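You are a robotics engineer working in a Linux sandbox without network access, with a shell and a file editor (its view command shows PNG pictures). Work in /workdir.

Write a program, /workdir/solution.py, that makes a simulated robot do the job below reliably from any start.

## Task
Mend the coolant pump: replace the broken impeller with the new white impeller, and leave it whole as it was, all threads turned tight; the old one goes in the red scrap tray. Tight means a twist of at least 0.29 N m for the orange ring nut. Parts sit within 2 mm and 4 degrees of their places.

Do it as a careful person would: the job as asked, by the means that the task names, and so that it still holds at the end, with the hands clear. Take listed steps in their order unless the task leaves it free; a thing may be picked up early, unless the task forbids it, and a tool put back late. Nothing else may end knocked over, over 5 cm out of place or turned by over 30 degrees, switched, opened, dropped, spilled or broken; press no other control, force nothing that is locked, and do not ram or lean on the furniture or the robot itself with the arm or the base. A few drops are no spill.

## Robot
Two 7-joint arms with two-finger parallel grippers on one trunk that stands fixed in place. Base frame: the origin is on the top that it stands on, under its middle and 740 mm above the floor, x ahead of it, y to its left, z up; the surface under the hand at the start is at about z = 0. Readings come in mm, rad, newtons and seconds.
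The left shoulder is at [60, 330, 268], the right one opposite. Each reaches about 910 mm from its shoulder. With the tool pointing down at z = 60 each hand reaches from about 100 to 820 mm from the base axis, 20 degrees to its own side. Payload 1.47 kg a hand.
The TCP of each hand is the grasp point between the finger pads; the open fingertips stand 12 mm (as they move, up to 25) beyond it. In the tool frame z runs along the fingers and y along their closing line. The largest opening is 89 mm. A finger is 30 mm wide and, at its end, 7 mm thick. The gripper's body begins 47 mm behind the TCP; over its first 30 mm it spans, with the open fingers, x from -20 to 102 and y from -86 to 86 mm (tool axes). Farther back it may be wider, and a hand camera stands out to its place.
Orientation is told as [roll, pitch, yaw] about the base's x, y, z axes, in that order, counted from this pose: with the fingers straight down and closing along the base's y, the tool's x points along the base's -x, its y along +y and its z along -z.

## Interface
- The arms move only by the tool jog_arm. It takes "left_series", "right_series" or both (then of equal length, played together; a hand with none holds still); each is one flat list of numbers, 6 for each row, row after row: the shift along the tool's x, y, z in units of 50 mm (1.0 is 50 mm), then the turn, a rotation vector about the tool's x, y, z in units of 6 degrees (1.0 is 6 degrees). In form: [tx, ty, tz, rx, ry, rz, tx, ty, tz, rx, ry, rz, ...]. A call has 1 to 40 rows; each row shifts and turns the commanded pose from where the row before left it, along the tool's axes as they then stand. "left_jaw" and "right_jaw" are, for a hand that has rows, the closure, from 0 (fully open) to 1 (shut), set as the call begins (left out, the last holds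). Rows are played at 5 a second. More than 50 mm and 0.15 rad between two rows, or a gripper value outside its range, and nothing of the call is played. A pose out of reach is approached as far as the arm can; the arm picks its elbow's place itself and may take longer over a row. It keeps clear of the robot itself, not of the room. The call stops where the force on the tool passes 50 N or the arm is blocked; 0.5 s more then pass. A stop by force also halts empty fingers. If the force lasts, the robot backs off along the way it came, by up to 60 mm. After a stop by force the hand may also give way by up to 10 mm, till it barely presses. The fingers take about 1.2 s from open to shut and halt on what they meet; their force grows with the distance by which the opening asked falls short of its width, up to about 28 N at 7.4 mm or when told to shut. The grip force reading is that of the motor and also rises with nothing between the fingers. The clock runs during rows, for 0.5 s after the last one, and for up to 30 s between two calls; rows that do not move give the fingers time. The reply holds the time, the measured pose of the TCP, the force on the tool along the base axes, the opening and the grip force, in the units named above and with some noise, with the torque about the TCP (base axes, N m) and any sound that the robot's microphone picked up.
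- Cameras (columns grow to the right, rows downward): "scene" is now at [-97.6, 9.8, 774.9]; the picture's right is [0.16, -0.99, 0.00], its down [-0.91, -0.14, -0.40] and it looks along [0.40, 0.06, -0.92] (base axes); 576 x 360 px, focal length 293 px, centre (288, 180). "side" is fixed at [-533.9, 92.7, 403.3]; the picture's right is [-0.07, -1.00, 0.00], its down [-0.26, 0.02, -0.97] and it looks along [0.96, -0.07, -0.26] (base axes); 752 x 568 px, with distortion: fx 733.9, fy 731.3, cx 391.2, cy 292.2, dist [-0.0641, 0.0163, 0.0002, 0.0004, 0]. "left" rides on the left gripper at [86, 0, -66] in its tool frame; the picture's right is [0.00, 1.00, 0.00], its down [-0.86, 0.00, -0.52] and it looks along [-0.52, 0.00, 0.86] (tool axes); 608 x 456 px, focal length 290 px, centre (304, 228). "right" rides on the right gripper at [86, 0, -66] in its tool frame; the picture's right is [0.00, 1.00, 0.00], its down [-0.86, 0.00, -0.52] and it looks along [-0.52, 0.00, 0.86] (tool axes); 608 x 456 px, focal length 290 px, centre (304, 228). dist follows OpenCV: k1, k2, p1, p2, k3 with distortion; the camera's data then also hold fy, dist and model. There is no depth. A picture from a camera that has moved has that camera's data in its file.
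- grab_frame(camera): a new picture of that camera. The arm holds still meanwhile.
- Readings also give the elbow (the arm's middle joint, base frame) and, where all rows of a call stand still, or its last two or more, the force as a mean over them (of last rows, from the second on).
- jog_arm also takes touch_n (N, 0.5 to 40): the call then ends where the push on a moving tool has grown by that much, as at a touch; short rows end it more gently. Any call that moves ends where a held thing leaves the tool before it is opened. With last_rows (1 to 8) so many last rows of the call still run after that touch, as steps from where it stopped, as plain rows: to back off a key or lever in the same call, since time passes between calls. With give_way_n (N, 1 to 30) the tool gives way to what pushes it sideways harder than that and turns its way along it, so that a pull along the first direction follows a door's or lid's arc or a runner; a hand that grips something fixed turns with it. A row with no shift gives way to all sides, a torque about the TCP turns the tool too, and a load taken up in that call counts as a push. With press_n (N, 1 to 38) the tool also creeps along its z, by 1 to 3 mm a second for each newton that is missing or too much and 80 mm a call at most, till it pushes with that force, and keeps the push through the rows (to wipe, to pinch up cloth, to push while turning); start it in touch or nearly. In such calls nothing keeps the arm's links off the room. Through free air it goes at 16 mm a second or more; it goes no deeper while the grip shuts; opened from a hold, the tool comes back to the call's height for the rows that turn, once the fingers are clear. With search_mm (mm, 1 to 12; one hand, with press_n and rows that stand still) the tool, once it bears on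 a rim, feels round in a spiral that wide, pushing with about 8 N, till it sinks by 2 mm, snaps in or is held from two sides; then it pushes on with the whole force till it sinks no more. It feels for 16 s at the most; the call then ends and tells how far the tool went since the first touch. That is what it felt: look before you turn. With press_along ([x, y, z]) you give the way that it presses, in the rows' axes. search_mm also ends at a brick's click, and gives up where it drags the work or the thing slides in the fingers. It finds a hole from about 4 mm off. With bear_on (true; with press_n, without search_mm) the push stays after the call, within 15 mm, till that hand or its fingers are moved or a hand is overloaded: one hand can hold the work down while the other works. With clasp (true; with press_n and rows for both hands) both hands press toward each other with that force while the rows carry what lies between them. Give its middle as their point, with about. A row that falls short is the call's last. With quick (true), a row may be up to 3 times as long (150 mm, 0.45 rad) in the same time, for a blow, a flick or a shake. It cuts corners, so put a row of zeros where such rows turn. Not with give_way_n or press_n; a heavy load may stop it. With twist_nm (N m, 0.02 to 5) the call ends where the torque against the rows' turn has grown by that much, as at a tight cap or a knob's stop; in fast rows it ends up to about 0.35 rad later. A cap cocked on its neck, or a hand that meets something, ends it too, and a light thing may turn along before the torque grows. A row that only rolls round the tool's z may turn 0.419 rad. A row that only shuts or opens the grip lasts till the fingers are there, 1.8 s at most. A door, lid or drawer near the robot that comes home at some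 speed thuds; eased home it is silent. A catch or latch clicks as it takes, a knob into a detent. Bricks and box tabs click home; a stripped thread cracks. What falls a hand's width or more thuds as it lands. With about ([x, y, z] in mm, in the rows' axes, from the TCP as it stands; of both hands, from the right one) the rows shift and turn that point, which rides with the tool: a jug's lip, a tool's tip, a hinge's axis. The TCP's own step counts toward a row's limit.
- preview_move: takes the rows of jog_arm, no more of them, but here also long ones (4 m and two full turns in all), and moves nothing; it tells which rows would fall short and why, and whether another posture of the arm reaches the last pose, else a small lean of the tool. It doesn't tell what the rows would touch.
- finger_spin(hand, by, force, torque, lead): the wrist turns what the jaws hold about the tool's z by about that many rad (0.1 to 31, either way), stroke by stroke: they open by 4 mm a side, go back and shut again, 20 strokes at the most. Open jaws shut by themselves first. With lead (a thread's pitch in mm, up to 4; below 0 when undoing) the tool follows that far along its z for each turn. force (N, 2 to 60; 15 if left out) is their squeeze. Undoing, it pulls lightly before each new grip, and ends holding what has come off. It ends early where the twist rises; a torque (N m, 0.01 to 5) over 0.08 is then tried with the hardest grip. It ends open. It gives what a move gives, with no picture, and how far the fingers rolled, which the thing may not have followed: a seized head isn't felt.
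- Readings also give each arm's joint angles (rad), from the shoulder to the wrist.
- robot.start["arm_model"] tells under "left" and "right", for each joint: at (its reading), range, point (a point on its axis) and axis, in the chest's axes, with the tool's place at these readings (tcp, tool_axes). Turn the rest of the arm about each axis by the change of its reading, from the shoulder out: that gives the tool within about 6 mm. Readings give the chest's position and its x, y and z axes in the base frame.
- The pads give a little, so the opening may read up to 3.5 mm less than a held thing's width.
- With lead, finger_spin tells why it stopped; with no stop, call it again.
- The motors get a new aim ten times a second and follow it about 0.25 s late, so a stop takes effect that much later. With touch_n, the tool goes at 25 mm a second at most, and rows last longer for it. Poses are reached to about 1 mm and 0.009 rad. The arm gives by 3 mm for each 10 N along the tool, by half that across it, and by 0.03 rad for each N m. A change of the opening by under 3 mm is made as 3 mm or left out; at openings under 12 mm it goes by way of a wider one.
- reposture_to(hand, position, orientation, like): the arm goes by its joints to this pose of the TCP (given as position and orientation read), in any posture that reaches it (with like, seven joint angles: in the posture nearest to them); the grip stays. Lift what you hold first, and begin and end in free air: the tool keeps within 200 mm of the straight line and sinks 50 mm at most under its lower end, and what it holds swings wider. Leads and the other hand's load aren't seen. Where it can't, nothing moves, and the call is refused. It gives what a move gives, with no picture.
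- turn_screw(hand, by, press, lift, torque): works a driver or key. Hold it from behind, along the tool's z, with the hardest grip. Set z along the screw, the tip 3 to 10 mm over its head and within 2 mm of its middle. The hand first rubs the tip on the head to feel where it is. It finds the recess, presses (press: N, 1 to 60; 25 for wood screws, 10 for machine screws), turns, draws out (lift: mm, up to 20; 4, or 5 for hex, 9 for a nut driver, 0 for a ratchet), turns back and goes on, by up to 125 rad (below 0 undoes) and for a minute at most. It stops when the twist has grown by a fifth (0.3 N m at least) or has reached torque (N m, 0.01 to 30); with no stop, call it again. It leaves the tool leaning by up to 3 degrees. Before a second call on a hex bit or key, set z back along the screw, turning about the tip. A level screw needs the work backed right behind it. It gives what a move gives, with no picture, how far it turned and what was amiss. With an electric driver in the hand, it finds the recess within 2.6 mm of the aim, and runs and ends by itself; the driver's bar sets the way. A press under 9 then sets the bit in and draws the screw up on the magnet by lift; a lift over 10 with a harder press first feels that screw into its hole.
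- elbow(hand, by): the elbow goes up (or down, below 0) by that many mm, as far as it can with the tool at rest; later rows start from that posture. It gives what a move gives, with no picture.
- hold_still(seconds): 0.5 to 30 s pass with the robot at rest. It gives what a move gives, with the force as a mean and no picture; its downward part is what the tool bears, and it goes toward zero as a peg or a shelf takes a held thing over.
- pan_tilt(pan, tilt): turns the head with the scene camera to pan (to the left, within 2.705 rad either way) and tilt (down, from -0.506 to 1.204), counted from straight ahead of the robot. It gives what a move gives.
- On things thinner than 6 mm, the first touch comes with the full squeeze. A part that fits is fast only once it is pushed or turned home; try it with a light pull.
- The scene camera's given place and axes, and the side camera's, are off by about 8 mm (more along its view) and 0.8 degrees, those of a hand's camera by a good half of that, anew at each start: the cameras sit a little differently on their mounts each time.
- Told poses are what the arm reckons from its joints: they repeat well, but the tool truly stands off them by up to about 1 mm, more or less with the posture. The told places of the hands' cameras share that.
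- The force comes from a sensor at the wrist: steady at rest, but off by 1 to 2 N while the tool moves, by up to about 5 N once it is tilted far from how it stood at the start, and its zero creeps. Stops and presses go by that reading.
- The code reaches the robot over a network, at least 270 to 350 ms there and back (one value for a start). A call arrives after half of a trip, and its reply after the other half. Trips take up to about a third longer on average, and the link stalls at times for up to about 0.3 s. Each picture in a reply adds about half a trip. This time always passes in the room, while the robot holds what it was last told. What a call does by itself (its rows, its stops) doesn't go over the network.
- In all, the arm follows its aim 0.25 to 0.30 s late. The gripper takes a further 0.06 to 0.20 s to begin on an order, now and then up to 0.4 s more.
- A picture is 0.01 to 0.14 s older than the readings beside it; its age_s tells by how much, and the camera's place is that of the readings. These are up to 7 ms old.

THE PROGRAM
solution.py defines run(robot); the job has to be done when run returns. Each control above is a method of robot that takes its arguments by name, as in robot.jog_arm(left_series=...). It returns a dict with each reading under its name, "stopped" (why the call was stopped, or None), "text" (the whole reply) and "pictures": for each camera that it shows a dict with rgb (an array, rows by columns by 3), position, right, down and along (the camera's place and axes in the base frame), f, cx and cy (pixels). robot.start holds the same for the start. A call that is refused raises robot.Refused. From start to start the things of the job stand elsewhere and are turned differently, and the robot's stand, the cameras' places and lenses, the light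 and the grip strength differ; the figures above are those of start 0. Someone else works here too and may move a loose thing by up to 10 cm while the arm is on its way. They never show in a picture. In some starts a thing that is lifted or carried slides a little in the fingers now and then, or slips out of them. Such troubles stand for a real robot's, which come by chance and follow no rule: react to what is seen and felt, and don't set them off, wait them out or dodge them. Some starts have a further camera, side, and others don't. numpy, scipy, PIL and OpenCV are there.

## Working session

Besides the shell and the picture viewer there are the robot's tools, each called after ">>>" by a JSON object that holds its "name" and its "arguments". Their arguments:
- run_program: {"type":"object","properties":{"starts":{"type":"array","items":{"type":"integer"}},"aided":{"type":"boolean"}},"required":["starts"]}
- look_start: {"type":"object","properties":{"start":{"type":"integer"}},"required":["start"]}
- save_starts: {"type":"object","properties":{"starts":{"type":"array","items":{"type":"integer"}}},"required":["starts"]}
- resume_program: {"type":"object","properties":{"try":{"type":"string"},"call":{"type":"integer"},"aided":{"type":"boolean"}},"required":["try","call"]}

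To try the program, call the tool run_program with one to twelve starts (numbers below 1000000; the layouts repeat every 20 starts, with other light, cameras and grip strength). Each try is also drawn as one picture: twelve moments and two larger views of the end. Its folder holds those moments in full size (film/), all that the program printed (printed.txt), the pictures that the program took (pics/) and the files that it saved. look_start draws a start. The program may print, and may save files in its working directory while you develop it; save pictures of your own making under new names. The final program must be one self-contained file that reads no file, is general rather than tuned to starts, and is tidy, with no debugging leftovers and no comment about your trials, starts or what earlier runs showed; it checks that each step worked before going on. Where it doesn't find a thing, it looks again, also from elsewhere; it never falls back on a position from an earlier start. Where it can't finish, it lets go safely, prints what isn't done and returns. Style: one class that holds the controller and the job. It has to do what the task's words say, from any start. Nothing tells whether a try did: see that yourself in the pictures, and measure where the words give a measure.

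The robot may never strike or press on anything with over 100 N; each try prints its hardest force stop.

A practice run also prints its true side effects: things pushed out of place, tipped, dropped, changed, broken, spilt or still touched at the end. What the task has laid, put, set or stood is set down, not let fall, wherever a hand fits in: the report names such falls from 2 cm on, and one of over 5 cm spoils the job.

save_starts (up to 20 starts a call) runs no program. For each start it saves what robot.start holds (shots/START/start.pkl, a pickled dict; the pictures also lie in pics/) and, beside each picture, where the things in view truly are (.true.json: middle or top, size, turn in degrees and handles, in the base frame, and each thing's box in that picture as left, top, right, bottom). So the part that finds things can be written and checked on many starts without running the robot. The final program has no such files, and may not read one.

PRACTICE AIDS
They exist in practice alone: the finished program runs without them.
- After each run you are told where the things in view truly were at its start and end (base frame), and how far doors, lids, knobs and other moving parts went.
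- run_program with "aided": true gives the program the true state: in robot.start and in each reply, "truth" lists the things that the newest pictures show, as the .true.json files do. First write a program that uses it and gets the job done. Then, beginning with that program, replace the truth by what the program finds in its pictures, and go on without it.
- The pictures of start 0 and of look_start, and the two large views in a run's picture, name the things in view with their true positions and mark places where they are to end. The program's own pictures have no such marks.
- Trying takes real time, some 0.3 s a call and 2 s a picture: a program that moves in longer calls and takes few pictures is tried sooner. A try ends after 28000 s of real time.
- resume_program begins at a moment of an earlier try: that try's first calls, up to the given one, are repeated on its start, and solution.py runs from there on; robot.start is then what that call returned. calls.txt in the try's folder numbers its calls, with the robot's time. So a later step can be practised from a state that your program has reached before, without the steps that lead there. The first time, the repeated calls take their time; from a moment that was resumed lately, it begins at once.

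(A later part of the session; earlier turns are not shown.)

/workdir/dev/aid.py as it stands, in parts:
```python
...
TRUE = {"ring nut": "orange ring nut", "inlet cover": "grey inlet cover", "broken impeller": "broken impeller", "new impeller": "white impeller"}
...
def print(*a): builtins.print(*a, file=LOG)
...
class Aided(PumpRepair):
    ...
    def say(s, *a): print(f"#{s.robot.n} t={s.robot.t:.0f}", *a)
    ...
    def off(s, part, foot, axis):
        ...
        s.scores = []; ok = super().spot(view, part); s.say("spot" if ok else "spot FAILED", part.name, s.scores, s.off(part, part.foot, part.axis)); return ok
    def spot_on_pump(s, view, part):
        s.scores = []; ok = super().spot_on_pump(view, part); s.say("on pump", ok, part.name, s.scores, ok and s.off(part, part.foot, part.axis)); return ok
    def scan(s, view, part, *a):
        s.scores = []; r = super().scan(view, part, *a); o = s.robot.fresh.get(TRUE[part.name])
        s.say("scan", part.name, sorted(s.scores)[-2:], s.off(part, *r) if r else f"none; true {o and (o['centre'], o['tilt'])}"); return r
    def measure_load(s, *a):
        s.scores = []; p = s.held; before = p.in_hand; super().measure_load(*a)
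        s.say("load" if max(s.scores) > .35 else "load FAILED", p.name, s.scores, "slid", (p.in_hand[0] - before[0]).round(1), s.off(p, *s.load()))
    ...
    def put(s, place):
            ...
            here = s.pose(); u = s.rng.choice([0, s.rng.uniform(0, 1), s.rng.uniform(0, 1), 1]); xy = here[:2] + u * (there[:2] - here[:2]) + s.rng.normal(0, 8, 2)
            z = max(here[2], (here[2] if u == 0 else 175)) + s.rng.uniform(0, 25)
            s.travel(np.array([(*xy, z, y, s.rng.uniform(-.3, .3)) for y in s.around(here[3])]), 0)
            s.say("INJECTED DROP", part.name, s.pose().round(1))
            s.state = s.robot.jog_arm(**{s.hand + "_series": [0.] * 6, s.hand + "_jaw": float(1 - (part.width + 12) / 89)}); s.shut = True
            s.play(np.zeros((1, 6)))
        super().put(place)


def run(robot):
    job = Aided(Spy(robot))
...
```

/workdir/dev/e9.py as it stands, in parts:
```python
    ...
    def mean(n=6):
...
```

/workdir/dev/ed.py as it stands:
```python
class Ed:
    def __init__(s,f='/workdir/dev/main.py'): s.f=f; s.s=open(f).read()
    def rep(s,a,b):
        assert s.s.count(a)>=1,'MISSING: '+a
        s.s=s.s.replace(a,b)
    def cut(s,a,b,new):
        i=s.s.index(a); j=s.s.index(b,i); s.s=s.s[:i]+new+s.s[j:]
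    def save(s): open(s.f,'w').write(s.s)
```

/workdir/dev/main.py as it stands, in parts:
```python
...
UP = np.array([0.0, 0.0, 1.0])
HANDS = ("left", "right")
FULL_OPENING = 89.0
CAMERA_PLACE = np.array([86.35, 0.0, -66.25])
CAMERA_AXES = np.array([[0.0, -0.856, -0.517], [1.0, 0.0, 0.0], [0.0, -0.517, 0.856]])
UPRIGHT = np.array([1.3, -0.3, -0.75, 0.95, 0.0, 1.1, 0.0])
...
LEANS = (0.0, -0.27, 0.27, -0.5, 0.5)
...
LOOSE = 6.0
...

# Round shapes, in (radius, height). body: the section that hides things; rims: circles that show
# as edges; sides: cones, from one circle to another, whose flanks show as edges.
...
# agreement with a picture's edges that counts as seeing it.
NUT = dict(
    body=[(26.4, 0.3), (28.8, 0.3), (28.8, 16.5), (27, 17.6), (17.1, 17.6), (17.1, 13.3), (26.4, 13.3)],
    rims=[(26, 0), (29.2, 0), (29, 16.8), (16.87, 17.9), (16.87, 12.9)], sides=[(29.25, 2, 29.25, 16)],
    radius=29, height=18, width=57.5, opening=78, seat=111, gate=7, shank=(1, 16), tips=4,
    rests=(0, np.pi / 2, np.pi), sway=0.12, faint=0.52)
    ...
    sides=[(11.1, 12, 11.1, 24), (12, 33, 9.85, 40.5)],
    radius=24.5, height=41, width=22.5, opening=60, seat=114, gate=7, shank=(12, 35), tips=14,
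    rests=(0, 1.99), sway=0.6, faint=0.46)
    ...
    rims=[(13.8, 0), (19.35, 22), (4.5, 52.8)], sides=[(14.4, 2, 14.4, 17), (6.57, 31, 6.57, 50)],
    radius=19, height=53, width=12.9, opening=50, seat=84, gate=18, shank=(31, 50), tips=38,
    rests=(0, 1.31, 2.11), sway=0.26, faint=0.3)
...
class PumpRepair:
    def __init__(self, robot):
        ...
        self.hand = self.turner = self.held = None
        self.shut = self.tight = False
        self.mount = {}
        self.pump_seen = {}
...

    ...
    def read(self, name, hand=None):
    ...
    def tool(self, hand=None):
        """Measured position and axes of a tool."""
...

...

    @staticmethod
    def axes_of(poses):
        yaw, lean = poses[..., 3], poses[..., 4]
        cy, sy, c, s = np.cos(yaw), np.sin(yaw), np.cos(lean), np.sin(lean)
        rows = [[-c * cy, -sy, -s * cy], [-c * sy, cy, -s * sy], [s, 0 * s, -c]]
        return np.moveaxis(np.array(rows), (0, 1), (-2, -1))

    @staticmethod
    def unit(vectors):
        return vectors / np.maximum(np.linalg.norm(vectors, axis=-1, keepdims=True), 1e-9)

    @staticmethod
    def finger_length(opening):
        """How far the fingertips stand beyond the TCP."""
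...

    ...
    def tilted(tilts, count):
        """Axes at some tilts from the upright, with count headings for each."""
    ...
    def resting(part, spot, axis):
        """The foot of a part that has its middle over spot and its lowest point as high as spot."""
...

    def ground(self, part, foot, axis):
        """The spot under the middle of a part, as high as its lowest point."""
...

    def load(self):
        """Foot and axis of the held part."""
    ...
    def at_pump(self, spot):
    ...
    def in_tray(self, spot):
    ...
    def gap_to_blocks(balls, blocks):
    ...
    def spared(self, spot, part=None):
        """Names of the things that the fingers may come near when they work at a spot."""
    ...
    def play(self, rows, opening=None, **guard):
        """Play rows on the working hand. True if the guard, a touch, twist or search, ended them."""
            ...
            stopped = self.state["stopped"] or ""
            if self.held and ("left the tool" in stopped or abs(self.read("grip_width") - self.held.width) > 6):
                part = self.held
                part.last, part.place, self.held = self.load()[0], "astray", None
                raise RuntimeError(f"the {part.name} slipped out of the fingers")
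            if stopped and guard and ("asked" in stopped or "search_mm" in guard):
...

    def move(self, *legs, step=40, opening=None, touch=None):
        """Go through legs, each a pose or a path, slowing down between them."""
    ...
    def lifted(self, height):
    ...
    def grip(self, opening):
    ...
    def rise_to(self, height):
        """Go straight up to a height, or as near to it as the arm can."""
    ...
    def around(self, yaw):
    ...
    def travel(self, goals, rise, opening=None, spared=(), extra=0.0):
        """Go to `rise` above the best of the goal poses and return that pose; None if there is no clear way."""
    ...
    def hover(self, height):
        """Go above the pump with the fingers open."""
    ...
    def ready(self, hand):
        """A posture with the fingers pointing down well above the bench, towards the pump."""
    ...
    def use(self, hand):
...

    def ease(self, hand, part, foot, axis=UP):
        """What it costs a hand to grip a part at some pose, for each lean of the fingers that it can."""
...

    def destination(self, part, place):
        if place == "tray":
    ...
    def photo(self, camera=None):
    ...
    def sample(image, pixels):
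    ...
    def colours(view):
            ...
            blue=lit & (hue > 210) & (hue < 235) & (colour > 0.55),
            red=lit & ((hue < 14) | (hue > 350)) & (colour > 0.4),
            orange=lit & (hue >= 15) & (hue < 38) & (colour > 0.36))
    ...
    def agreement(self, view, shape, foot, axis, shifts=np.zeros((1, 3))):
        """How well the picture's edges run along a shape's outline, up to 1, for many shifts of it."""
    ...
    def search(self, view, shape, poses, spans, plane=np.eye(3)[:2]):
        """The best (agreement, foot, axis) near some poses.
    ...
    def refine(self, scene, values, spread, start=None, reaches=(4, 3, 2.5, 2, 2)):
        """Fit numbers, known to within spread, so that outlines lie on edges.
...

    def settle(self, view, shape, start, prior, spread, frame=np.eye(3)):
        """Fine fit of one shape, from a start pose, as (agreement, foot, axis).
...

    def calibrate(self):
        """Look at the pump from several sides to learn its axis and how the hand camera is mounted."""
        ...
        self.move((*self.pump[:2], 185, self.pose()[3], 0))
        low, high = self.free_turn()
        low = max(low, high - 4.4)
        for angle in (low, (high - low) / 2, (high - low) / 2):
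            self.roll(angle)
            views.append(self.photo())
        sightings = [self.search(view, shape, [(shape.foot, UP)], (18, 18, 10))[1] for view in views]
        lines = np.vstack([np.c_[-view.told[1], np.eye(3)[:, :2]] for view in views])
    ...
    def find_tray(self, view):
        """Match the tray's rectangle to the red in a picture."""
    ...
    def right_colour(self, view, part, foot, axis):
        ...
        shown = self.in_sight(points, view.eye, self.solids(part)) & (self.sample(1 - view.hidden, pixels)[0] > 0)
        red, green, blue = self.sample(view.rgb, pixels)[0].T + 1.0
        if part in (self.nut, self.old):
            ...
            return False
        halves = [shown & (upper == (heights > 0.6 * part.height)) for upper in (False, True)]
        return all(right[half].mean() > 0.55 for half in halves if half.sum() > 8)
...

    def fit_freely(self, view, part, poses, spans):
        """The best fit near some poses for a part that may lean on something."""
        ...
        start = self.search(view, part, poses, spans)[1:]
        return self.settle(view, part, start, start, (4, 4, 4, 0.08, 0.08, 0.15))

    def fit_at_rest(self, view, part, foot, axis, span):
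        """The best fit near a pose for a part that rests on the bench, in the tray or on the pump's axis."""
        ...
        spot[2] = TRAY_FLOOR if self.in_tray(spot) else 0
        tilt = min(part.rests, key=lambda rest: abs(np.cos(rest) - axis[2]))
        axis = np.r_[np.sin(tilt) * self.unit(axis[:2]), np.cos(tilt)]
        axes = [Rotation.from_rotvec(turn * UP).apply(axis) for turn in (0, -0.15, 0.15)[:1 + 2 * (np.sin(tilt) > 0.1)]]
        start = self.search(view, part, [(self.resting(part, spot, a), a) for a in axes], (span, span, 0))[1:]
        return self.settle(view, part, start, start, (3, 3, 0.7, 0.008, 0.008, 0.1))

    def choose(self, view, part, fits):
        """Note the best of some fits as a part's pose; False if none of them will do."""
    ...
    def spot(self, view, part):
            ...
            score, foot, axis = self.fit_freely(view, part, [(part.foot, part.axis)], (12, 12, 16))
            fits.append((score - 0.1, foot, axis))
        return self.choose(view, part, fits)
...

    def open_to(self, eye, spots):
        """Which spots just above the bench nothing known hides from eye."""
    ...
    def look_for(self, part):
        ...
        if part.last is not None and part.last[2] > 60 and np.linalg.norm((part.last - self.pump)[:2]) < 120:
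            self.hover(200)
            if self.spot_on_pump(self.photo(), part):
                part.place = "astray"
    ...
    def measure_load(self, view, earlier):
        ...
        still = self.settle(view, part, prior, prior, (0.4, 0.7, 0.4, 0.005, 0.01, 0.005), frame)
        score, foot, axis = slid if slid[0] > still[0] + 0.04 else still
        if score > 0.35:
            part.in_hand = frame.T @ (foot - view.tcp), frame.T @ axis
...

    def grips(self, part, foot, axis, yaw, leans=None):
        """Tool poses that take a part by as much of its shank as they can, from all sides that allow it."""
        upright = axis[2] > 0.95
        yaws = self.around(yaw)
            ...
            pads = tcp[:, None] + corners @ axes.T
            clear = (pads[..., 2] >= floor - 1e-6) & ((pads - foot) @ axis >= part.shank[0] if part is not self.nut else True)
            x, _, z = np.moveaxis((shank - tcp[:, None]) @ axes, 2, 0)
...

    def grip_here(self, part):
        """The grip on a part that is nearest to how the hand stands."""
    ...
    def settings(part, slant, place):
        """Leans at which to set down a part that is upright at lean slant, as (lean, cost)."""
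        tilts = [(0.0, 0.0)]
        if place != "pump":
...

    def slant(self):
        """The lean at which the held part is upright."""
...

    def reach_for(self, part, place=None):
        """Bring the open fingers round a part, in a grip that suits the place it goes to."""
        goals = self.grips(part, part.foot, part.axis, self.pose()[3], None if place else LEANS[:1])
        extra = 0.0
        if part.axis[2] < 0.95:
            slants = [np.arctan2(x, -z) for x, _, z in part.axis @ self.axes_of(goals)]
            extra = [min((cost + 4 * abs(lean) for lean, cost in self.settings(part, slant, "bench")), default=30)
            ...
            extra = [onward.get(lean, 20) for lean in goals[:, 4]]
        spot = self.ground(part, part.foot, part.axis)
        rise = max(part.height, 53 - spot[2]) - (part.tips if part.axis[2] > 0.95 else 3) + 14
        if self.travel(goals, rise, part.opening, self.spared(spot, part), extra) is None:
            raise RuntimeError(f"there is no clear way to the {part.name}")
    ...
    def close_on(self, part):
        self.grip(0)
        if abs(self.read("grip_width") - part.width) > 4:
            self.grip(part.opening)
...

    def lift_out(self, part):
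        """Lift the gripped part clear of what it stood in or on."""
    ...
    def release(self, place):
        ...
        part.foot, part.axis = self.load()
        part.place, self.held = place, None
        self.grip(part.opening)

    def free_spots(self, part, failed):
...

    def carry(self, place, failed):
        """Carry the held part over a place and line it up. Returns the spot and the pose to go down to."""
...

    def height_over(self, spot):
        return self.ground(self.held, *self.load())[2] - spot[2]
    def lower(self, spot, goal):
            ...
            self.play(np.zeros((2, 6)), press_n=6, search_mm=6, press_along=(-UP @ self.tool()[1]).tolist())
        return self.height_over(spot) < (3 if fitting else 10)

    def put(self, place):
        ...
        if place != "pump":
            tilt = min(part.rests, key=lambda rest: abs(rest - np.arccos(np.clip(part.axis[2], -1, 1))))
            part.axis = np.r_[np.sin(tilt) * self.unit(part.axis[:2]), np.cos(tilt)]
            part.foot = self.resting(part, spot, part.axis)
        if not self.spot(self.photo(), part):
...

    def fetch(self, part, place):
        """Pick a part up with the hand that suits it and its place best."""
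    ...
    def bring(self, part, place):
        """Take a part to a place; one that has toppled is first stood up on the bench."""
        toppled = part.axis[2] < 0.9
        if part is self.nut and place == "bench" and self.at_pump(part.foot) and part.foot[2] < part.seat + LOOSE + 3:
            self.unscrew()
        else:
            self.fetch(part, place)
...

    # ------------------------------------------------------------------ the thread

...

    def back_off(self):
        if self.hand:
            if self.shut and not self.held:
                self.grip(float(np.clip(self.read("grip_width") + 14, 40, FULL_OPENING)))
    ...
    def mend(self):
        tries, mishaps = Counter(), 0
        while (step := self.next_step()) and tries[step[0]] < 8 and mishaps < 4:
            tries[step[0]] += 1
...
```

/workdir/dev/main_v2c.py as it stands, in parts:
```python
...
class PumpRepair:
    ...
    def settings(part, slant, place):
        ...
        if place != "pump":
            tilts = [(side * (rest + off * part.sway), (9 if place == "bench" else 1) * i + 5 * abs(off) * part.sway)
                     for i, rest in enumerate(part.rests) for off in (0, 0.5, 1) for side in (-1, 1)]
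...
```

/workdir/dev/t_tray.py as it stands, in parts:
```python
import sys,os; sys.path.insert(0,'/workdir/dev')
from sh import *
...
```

```bash
cd /workdir && cat > /tmp/e10.py <<'E'
import sys; sys.path.insert(0,'/workdir/dev')
from ed import Ed
e=Ed()
e.rep('''FULL_OPENING = 89.0
''','''FULL_OPENING = 89.0
ROUGH_OPENING = 70.0
''')
e.cut('# Round shapes, in (radius, height).','NUT = dict(','''# Round shapes, in (radius, height) over the foot.
#   body: the section that hides things; rims: circles that show as edges;
#   sides: cones, from one circle to another, whose flanks show as edges; belly: the widest place;
#   seat: height of the foot in the pump; gate: how far above that the part may catch on a rim;
#   shank: the stretch that the pads take; tips: how low the fingers may go on the upright part;
#   rests: the tilts at which it comes to rest; sway: from how far off it falls back to one of them;
#   faint: the least agreement with a picture's edges that counts as seeing it.
''')
e.rep("radius=29, height=18, width=57.5,","radius=29, height=18, belly=9, width=57.5,")
e.rep("radius=24.5, height=41, width=22.5,","radius=24.5, height=41, belly=8, width=22.5,")
e.rep("radius=19, height=53, width=12.9,","radius=19, height=53, belly=21, width=12.9,")
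e.rep('''        self.shut = self.tight = False
''','''        self.shut = self.rough = self.tight = False
''')
e.rep('''    def ground(self, part, foot, axis):''','''    def fallen(self, part, axis):
        """The axis at which a part comes to rest when it is let go."""
        tilt = min(part.rests, key=lambda rest: abs(rest - np.arccos(np.clip(axis[2], -1, 1))))
        return np.r_[np.sin(tilt) * self.unit(axis[:2]), np.cos(tilt)]

    def ground(self, part, foot, axis):''')
e.rep('''            if self.held and ("left the tool" in stopped or abs(self.read("grip_width") - self.held.width) > 6):
                part = self.held
''','''            part = self.held
            if part and ("left the tool" in stopped or self.read("grip_width") < (8 if self.rough else part.width - 6)):
''')
e.cut('    def ease(self, hand, part, foot, axis=UP):','    def destination(','''    def ease(self, hand, part, foot, axis=UP, place=None, leans=None):
        """What it costs a hand to take a part from some pose on to a place, for each lean of the fingers that it can."""
        joints, start = self.ready(hand)
        elbow_room = np.array([[*self.model[hand]["point"][0][:2], 450, 430]])
        cramped = self.gap_to_blocks(elbow_room, self.fixtures.get("panel", [])) < 0
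        goals = self.grips(part, foot, axis, start[3], leans)
        routes = self.routes(hand, joints, start, goals, 40, self.gape(part), self.spared(foot, part),
                             2 * cramped + self.tolls(hand, part, axis, goals, place))
        return {path[-1, 4]: cost for cost, path in routes[::-1]}

    def effort(self, hand, part, place):
        return min(self.ease(hand, part, part.foot, part.axis, place).values(), default=np.inf)

    def tolls(self, hand, part, axis, goals, place):
        """What it costs to go on to a place from each grip; dear if the part has to be left on the bench between."""
        if place and axis[2] < 0.95:
            ways = [self.settings(part, axis @ self.axes_of(goal), goal[4], "bench") for goal in goals]
            return np.array([min((cost + 4 * abs(lean) for lean, cost in way), default=30) for way in ways])
        if place in ("pump", "tray"):
            onward = self.ease(hand, part, self.destination(part, place))
            return np.array([onward.get(lean, 20) for lean in goals[:, 4]])
        return 0.0

''')
e.rep("red=lit & ((hue < 14) | (hue > 350)) & (colour > 0.4),","red=lit & ((hue < 14) | (hue > 345)) & (colour > 0.16),")
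# settle on several views
e.cut('    def settle(self, view, shape','    def calibrate(','''    def settle(self, views, shape, start, prior, spread, frame=np.eye(3)):
        """Fine fit of one shape to some pictures, from a start pose, as (agreement, foot, axis).

        spread tells how far it may shift along and turn about the frame's axes from its prior pose.
        """
        half = shape.height / 2

        def placed(values):
            axis = Rotation.from_rotvec(frame @ values[3:]).apply(prior[1])
            return prior[0] + frame @ values[:3] + half * (prior[1] - axis), axis

        shift = start[0] - prior[0] + half * (start[1] - prior[1])
        values = self.refine(lambda v: [(view, shape, *placed(v)) for view in views], np.zeros(6), np.array(spread),
                             np.r_[shift @ frame, np.cross(prior[1], start[1]) @ frame])
        return (np.mean([self.agreement(view, shape, *placed(values)) for view in views]), *placed(values))

    def look_round(self):
        """Pictures of what is under the hand from three sides."""
        low, high = self.free_turn()
        low, views = max(low, high - 4.4), []
        for angle in (low, (high - low) / 2, (high - low) / 2):
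            self.roll(angle)
            views.append(self.photo())
        return views

''')
e.cut('''        low, high = self.free_turn()
        low = max(low, high - 4.4)
        for angle''','        sightings = [','''        views += self.look_round()
''')
e.rep("self.settle(view, part,","self.settle([view], part,")
e.cut('        red, green, blue = self.sample(view.rgb, pixels)[0].T + 1.0','        halves = [','''        red, green, blue = self.sample(cv2.GaussianBlur(view.rgb + np.float32(1), (0, 0), 1.2), pixels)[0].T
        if part in (self.nut, self.old):
            right = (red > 1.35 * blue) & (green - blue > 0.18 * (red - blue))
        else:
            right = (red < 1.45 * blue) & (red > 0.55 * blue)
        bright = np.percentile(view.rgb, 90)
        if shown.sum() < 20 or (part is self.new and np.percentile(green[shown], 85) < bright / 3):
            return False
''')
e.cut('    def fit_freely(','    def fit_at_rest(','''    def fit_freely(self, view, part):
        """The best fit near its last pose for a part that may lean on something."""
        view, spans = (self.without_mouth(view), (4, 4, 0)) if self.at_pump(part.foot) else (view, (12, 12, 16))
        start = self.search(view, part, [(part.foot, part.axis)], spans)[1:]
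        return self.settle([view], part, start, start, (4, 4, 4, 0.08, 0.08, 0.15))

''')
e.cut('        tilt = min(part.rests, key=lambda rest: abs(np.cos(rest) - axis[2]))','        start = self.search(view, part, [(self.resting','''        axis = self.fallen(part, axis)
        turns = (0, -0.15, 0.15) if abs(axis[2]) < 0.99 else (0,)
        axes = [Rotation.from_rotvec(turn * UP).apply(axis) for turn in turns]
''')
e.cut('    def choose(self, view, part, fits):','    def open_to(','''    def choose(self, views, part, fits):
        """Note the best of some fits as a part's pose; False if none of them will do."""
        for score, foot, axis in sorted(fits, key=lambda fit: -fit[0]):
            if score > part.faint and np.mean([self.right_colour(view, part, foot, axis) for view in views]) > 0.5:
                part.foot, part.axis = foot, axis
                return True
        return False

    def spot(self, view, part):
        """Find a part near its last pose; True and noted if it is there."""
        fits = [self.fit_at_rest(view, part, part.foot, part.axis, 12)]
        if fits[0][0] < part.faint + 0.25:
            score, foot, axis = self.fit_freely(view, part)
            fits.append((score - 0.1 * (part.axis[2] > 0.99), foot, axis))
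        return self.choose([view], part, fits)

    def spot_on_pump(self, views, part):
        """Look in pictures from several sides whether a part has fallen onto the pump; True and noted if it has."""
        plain = [self.without_mouth(view) for view in views]
        shifts = np.reshape(np.meshgrid(*[np.arange(-6, 6.1, 1.5)] * 2, np.arange(-3, 3.1, 2)), (3, -1)).T
        axes = [axis for ring in range(6) for axis in self.tilted([0.1 * ring], 6 * ring)]
        starts = []
        for axis, height in itertools.product(axes, (2, 10, 18, 26)):
            foot = self.pump + (part.seat + part.belly + height) * UP - part.belly * axis
            scores = sum(self.agreement(view, part, foot, axis, shifts) for view in plain)
            starts.append((scores.max(), (foot + shifts[scores.argmax()], axis)))
        starts.sort(key=lambda start: -start[0])
        return self.choose(views, part, [self.settle(plain, part, start, start, (3, 3, 3, 0.06, 0.06, 0.06))
                                         for _, start in starts[:4]])

''')
e.rep('''            self.hover(200)
            if self.spot_on_pump(self.photo(), part):''','''            self.hover(195)
            if self.spot_on_pump(self.look_round(), part):''')
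e.rep('''        score, foot, axis = slid if slid[0] > still[0] + 0.04 else still
''','''        doubt = 0.04 + 0.005 * np.linalg.norm(slid[1] - still[1])
        score, foot, axis = slid if slid[0] > still[0] + doubt else still
''')
e.rep('''    def grips(self, part, foot, axis, yaw, leans=None):
        """Tool poses that take a part by as much of its shank as they can, from all sides that allow it."""
''','''    def gape(self, part):
        return ROUGH_OPENING if self.rough else part.opening

    def grips(self, *arguments):
        return np.reshape((self.rough_grips if self.rough else self.shank_grips)(*arguments), (-1, 5))

    def rough_grips(self, part, foot, axis, yaw, leans=None):
        """Tool poses that take a toppled part round its belly: across it, end to end or askew."""
        belly, floor = foot + part.belly * axis, self.ground(part, foot, axis)[2] + 3
        yaws = yaw + (np.arctan2(axis[1], axis[0]) - yaw) % (np.pi / 4) + np.pi / 4 * np.arange(-7, 7)
        radii, heights = np.transpose(part.rims)
        poses = []
        for turn, lean in itertools.product(yaws, LEANS if leans is None else leans):
            _, closing, fingers = self.axes_of(np.array([0, 0, 0, turn, lean])).T
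            centres, spans = (heights - part.belly) * (axis @ closing), radii * np.linalg.norm(np.cross(axis, closing))
            middle = belly + closing * ((centres + spans).max() + (centres - spans).min()) / 2
            depth = min((belly[2] - floor - 15 * abs(np.sin(lean))) / np.cos(lean), 20)
            if depth > 4:
                poses.append((*(middle + fingers * (depth - self.finger_length(0))), turn, lean))
        return poses

    def shank_grips(self, part, foot, axis, yaw, leans=None):
        """Tool poses that take a part by as much of its shank as they can, from all sides that allow it."""
''')
e.cut('            clear = (pads[..., 2] >= floor - 1e-6)','    def grip_here(','''            clear = (pads[..., 2] >= floor - 1e-6) & (((pads - foot) @ axis >= part.shank[0]) | (part is self.nut))
            x, _, z = np.moveaxis((shank - tcp[:, None]) @ axes, 2, 0)
            taken = np.clip(np.minimum(12 - np.abs(x), tip - z), 0, 1).sum(1)
            merit = clear.all(1) * (taken - np.abs(offsets - (0, 0, tip - 15)) @ (0.2, 0, 0.01))
            if merit.max() > 4:
                poses.append((*tcp[merit.argmax()], turn, lean))
        return poses

''')
e.cut('''    @staticmethod
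    def settings(''','        tilts = [(0.0, 0.0)]','''    @staticmethod
    def slant(held):
        """The lean at which a part is upright whose axis in the tool frame is held."""
        return np.arctan2(held[0], -held[2])

    def settings(self, part, held, lean, place):
        """Leans at which to set down a part whose axis in the tool frame is held, as (lean, cost)."""
        if self.rough and abs(held[1]) > 0.3:
            return [(lean, 27 - 5 * abs(held[1]))]
        slant = self.slant(held)
''')
e.cut('''    def slant(self):''','    def reach_for(','')
e.cut('''        extra = 0.0
        if part.axis[2] < 0.95:
            slants''','        spot = self.ground(part, part.foot, part.axis)\n        rise','''        extra = self.tolls(self.hand, part, part.axis, goals, place)
''')
e.rep("if self.travel(goals, rise, part.opening, self.spared(spot, part), extra) is None:","if self.travel(goals, rise, self.gape(part), self.spared(spot, part), extra) is None:")
e.cut('''        if abs(self.read("grip_width") - part.width) > 4:''','    def lift_out(','''        width = self.read("grip_width")
        if not (width > 8 if self.rough else abs(width - part.width) < 4):
            self.grip(self.gape(part))
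            raise RuntimeError(f"the fingers missed the {part.name}")
        tcp, axes = self.tool()
        kept = (1, self.rough, 1)
        part.in_hand = axes.T @ (part.foot - tcp) * kept, self.unit(axes.T @ part.axis * kept)

''')
e.rep('''        part.place, self.held = place, None
        self.grip(part.opening)''','''        part.place, self.held = place, None
        self.grip(self.gape(part))
        self.rough = False''')
e.cut('    def carry(self, place, failed):','    def height_over(','''    def next_grips(self, part, spots, axes):
        """What it costs to grip a part again that is let go on each spot, if it does not come to stand upright."""
        rough, self.rough, costs = self.rough, False, {}
        cases = [(*spot, *self.fallen(part, axis).round(1)) for spot, axis in zip(spots, axes)]
        for case in set(cases):
            spot, axis = np.array(case[:3]), self.fallen(part, np.array(case[3:]))
            ways = {0: 0} if axis[2] > 0.95 else self.ease(
                self.hand, part, self.resting(part, spot, axis), axis, "bench", (-0.6, 0.75))
            costs[case] = min(ways.values(), default=40)
        self.rough = rough
        return np.array([costs[case] for case in cases])

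    def check_tray(self, view):
        """Find the tray anew in a picture from over it, or else from higher up."""
        if not self.find_tray(view):
            pose = self.pose()
            self.rise_to(pose[2] + 130)
            if not self.find_tray(self.photo()):
                raise RuntimeError("the tray is not where it was")
            self.move(pose)

    def carry(self, place, failed):
        """Carry the held part over a place and line it up. Returns the spot and the pose to go down to."""
        part, here = self.held, self.pose()
        spots = self.free_spots(part, failed) if place == "bench" else [self.destination(part, place)]
        if not spots:
            raise RuntimeError("there is no room on the mat")
        spots, yaws, leans, costs = zip(*[(spot, yaw, *setting) for spot in spots for yaw in self.around(here[3])
                                          for setting in self.settings(part, part.in_hand[1], here[4], place)])
        goals = np.array([self.holding_at(*option) for option in zip(spots, yaws, leans)])
        if place == "bench":
            costs = costs + self.next_grips(part, spots, self.axes_of(goals) @ part.in_hand[1])
        rise = self.brim(spots[0]) + 20 - spots[0][2]
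        goal = self.travel(goals, rise + (60 if place == "tray" else 35), None, self.spared(spots[0]), costs)
        if goal is None:
            raise RuntimeError(f"there is no clear way for the {part.name} to the {place}")
        spot, earlier = spots[np.abs(goals - goal).sum(1).argmin()], self.photo()
        if place == "tray":
            self.check_tray(earlier)
            if np.linalg.norm(self.destination(part, place) - spot) > 25:
                return self.carry(place, failed)
            spot = self.destination(part, place)
        self.move(goal + (0, 0, rise, 0, 0), step=15)
        lean = goal[4] - self.slant(part.in_hand[1])
        self.measure_load(self.photo(), earlier)
        lean = (lean + self.slant(part.in_hand[1]) + np.pi) % (2 * np.pi) - np.pi
        goal = self.holding_at(spot, self.pose()[3], lean)
        self.move(goal + (0, 0, rise, 0, 0))
        return spot, goal

''')
e.rep("return self.height_over(spot) < (3 if fitting else 10)","return self.height_over(spot) < (3 if fitting else 14)")
e.cut('''            tilt = min(part.rests, key=lambda rest: abs(rest - np.arccos(np.clip(part.axis[2], -1, 1))))''','            part.foot = self.resting(part, spot, part.axis)','''            part.axis = self.fallen(part, part.axis)
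''')
e.cut('    def fetch(self, part, place):','    # ------------------------------------------------------------------ the thread','''    def best_hand(self, part, place):
        """The hand that suits a part and its place best, or None if neither can take it."""
        other = HANDS[self.hand == "left"]
        cost = self.effort(self.hand, part, place)
        if cost > 7 and self.effort(other, part, place) < cost - 5:
            return other
        return self.hand if np.isfinite(cost) else None

    def fetch(self, part, place):
        """Pick a part up by its shank, or roughly if it lies so that neither hand can do that."""
        hand = self.best_hand(part, place)
        if not hand and part.axis[2] < 0.95:
            self.rough = True
            hand = self.best_hand(part, place)
        self.use(hand or self.hand)
        self.reach_for(part, place)
        self.close_on(part)
        self.lift_out(part)

    def bring(self, part, place):
        """Take a part to a place; one that has toppled is first stood up on the bench."""
        toppled, self.rough = part.axis[2] < 0.9, False
        if part is self.nut and place == "bench" and self.at_pump(part.foot) and part.foot[2] < part.seat + LOOSE + 3:
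            self.unscrew()
        else:
            self.fetch(part, place)
        self.put("bench" if (toppled or self.rough) and place == "pump" else place)

''')
e.rep("tries[step[0]] < 8 and mishaps < 4","tries[step[0]] < 14 and mishaps < 6")
e.save()
E
python3 /tmp/e10.py && python3 -m pyflakes dev/main.py; python3 dev/t_tray.py
```

```text
015_start1 4 scene 0.89 [-3. 23.]
016_start1 4 scene 0.89 [-3. 23.]
0 39 [0.62 0.65 0.8  0.94] [2.01 3.12]
1 36 [0.86 0.88 0.91 0.95] [ 7.51 10.03]
python3.13: No module named pyflakes
```

```bash
cd /workdir && cat > /tmp/e11.py <<'E'
import sys; sys.path.insert(0,'/workdir/dev')
from ed import Ed
e=Ed()
e.rep("fits.append((score - 0.1 * (part.axis[2] > 0.99), foot, axis))","fits.append((score - 0.1, foot, axis))")
e.rep('''        toppled, self.rough = part.axis[2] < 0.9, False
''','''        toppled = part.axis[2] < 0.9
        if place == "tray" and self.in_tray(part.foot + part.belly * part.axis):
            part.place = place
''')
e.rep('''        """Take a part to a place; one that has toppled is first stood up on the bench."""''','''        """Take a part to a place. One that has toppled is first stood up on the bench.

        One that has fallen into the tray is set down there anew if it can be taken.
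        """''')
e.rep('''        lean = goal[4] - self.slant(part.in_hand[1])
        self.measure_load(self.photo(), earlier)
        lean = (lean + self.slant(part.in_hand[1]) + np.pi) % (2 * np.pi) - np.pi
''','''        tilt = goal[4] - self.slant(part.in_hand[1])
        if not self.rough:
            self.measure_load(self.photo(), earlier)
        lean = (tilt + self.slant(part.in_hand[1]) + np.pi) % (2 * np.pi) - np.pi
''')
e.rep('''    def back_off(self):
        if self.hand:''','''    def back_off(self):
        self.rough = self.rough and bool(self.held)
        if self.hand:''')
e.save()
a=Ed('/workdir/dev/aid.py')
a.rep('''    def spot_on_pump(s, view, part):
        s.scores = []; ok = super().spot_on_pump(view, part); s.say("on pump", ok, part.name, s.scores, ok and s.off(part, part.foot, part.axis)); return ok''','''    def spot_on_pump(s, view, part):
        s.scores = []; t = time.process_time(); ok = super().spot_on_pump(view, part); o = s.robot.truth.get(TRUE[part.name])
        s.say("on pump", ok, part.name, s.scores, s.off(part, part.foot, part.axis) if ok else o and (o["centre"], o["tilt"]), f"cpu {time.process_time() - t:.1f}"); return ok
    def best_hand(s, part, place):
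        h = super().best_hand(part, place)
        if h != s.hand or s.rough: s.say("best hand", h, "ROUGH" * s.rough)
        return h''')
a.rep('''            z = max(here[2], (here[2] if u == 0 else 175)) + s.rng.uniform(0, 25)
            s.travel(np.array([(*xy, z, y, s.rng.uniform(-.3, .3)) for y in s.around(here[3])]), 0)''','''            z = max(here[2], (here[2] if u == 0 else 175)) + s.rng.uniform(0, 25)
            lean = s.rng.uniform(-.7, .7)
            if MODE == "pump":
                spot = s.pump + np.r_[s.rng.normal(0, 4, 2), s.brim(s.pump) + s.rng.uniform(3, 12)]; lean = s.rng.uniform(-.25, .25)
                s.travel(np.array([s.holding_at(spot, y, lean) for y in s.around(here[3])]), 0 + 25, None, s.spared(s.pump)); s.move(s.lifted(-25))
            else:
                if MODE == "near":
                    a = s.rng.uniform(0, 6.28); xy = s.pump[:2] + s.rng.uniform(55, 100) * np.array([np.cos(a), np.sin(a)]); z = s.rng.uniform(160, 200); lean = s.rng.choice([-1, 1]) * s.rng.uniform(.5, .9)
                if s.travel(np.array([(*xy, z, y, lean) for y in s.around(here[3])]), 0) is None: s.travel(np.array([(*xy, z + 30, y, lean / 2) for y in s.around(here[3])]), 0)''')
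a.rep('''s.shut = True
            s.play(np.zeros((1, 6)))''','''s.shut = True
            s.state = s.robot.jog_arm(**{s.hand + "_series": [0.] * 6}); part.last, part.place, s.held = s.load()[0], "astray", None
            raise RuntimeError("(let go on purpose)")''')
a.save()
E
python3 /tmp/e11.py; cat > dev/mk.sh <<'E'
#!/bin/bash
# mk.sh DROPS WHICH SEED MODE(mix|pump|near)
cd /workdir; (cat dev/main.py; echo "DROPS, WHICH, SEED, MODE = ${1:-0}, [${2:-0,1,2,3,4,5}], ${3:-0}, '${4:-mix}'"; cat dev/aid.py) > solution.py; python3 -c "import ast;ast.parse(open('solution.py').read())"
E
python3 dev/t_fake.py 3 2>&1 | tail -5 | cut -c1-900
cat > /tmp/v5.py <<'E'
import sys,time; sys.path.insert(0,'/workdir/dev')
from sh import *
for run,name in (('016_start8','new'),('016_start15','old'),('016_start13','nut'),('016_start3','nut')):
    s=shots(run)[-1]; j,v=job_for(s); p=getattr(j,name); st=pickle.load(open(f"/workdir/shots/{run.split('start')[1]}/start.pkl",'rb')); j.model=st['arm_model']
    if p.foot is None:
        p.last=j.pump; p.foot,p.axis=j.scan(v,p,.4,[])
    for rough in (False,True):
        j.rough=rough
        for h in M.HANDS:
            t=time.time(); r=j.ease(h,p,p.foot,p.axis,'pump'); print(run,p.axis,rough,h,{int(np.degrees(k)):round(float(c),1) for k,c in r.items()},round(time.time()-t,1))
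E
python3 /tmp/v5.py
```

```text
START 3
r [170, 0] c1.5  | W 309 | W 309 | W 309 | W 309 | r [289, 150] c0.8  | r [170, 0] c-0.0  | r [289, 45] c0.9  | r [170, 0] c2.2  | r [170, 220] c0.6  | r [198, -134] c6.1 t-28 | r [173, -1] c1.5 t-28 | r [289, 45] c1.9  | r [170, 0] c-0.2  | r [289, 150] c2.2  | r [170, 0] c-0.2  | r [170, 0] c0.6  | W 309 | W 309 | W 309 | W 309 | W 309 | W 309 | The pump is mended and the broken impeller is in the scrap tray.
time 302 cpu 10
016_start8 [ 0.85 -0.07 -0.52] False left {} 0.0
016_start8 [ 0.85 -0.07 -0.52] False right {} 0.0
016_start8 [ 0.85 -0.07 -0.52] True left {-28: 19.3, 28: 17.7, 0: 16.6, 15: 16.4, -15: 16.7} 0.3
016_start8 [ 0.85 -0.07 -0.52] True right {28: 17.7, -28: 19.3, 0: 16.6, 15: 16.4, -15: 16.7} 0.4
016_start15 [-0.97 -0.03  0.26] False left {} 0.2
016_start15 [-0.97 -0.03  0.26] False right {} 0.2
016_start15 [-0.97 -0.03  0.26] True left {0: 32.7} 0.3
016_start15 [-0.97 -0.03  0.26] True right {0: 30.5, -15: 30.3} 0.3
016_start13 [0.76 0.65 0.  ] False left {60: 24.6, 51: 22.1, 42: 20.5, 0: 19.5, 8: 18.9, -8: 18.8, 17: 18.7, -17: 18.7, -34: 18.6, 25: 18.6, -25: 18.5, 34: 18.5} 0.2
016_start13 [0.76 0.65 0.  ] False right {-8: 24.7, -17: 21.8, 0: 21.4, 8: 21.0, 17: 20.8, -34: 21.9, -25: 20.6} 0.2
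016_start13 [0.76 0.65 0.  ] True left {-15: 17.0, 15: 18.5, -28: 18.3, 0: 18.7, 28: 18.3} 0.3
016_start13 [0.76 0.65 0.  ] True right {-15: 18.9, 15: 21.1, -28: 20.4, 28: 30.6, 0: 20.6} 0.3
016_start3 [-0. -0. -1.] False left {34: 33.7, -17: 23.7, -25: 23.3, 42: 23.2} 1.4
016_start3 [-0. -0. -1.] False right {-34: 22.5, -17: 22.3, -25: 18.7} 1.4
016_start3 [-0. -0. -1.] True left {} 0.1
016_start3 [-0. -0. -1.] True right {} 0.1
```

```bash
cd /workdir && python3 - <<'E'
import sys; sys.path.insert(0,'/workdir/dev')
from ed import Ed
e=Ed(); e.rep('(9 if place == "bench" else 1) * i','(14 if place == "bench" else 1) * i'); e.rep("27 - 5 * abs(held[1])","36 - 5 * abs(held[1])"); e.rep("for lean, cost in way), default=30)","for lean, cost in way), default=40)"); e.rep("min(ways.values(), default=40)","min(ways.values(), default=50)"); e.save()
a=Ed('/workdir/dev/aid.py'); a.rep('''            if MODE == "pump":''','''            mode = s.rng.choice(["pump", "near"]) if MODE == "any" else MODE
            if mode == "pump":'''); a.rep('if MODE == "near":','if mode == "near":'); a.rep('s.say("INJECTED DROP", part.name,','s.say("INJECTED DROP", mode, part.name,'); a.save()
E
dev/mk.sh 3 0,1,2,3,4,5 1 any
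```

```text
(no output)
```

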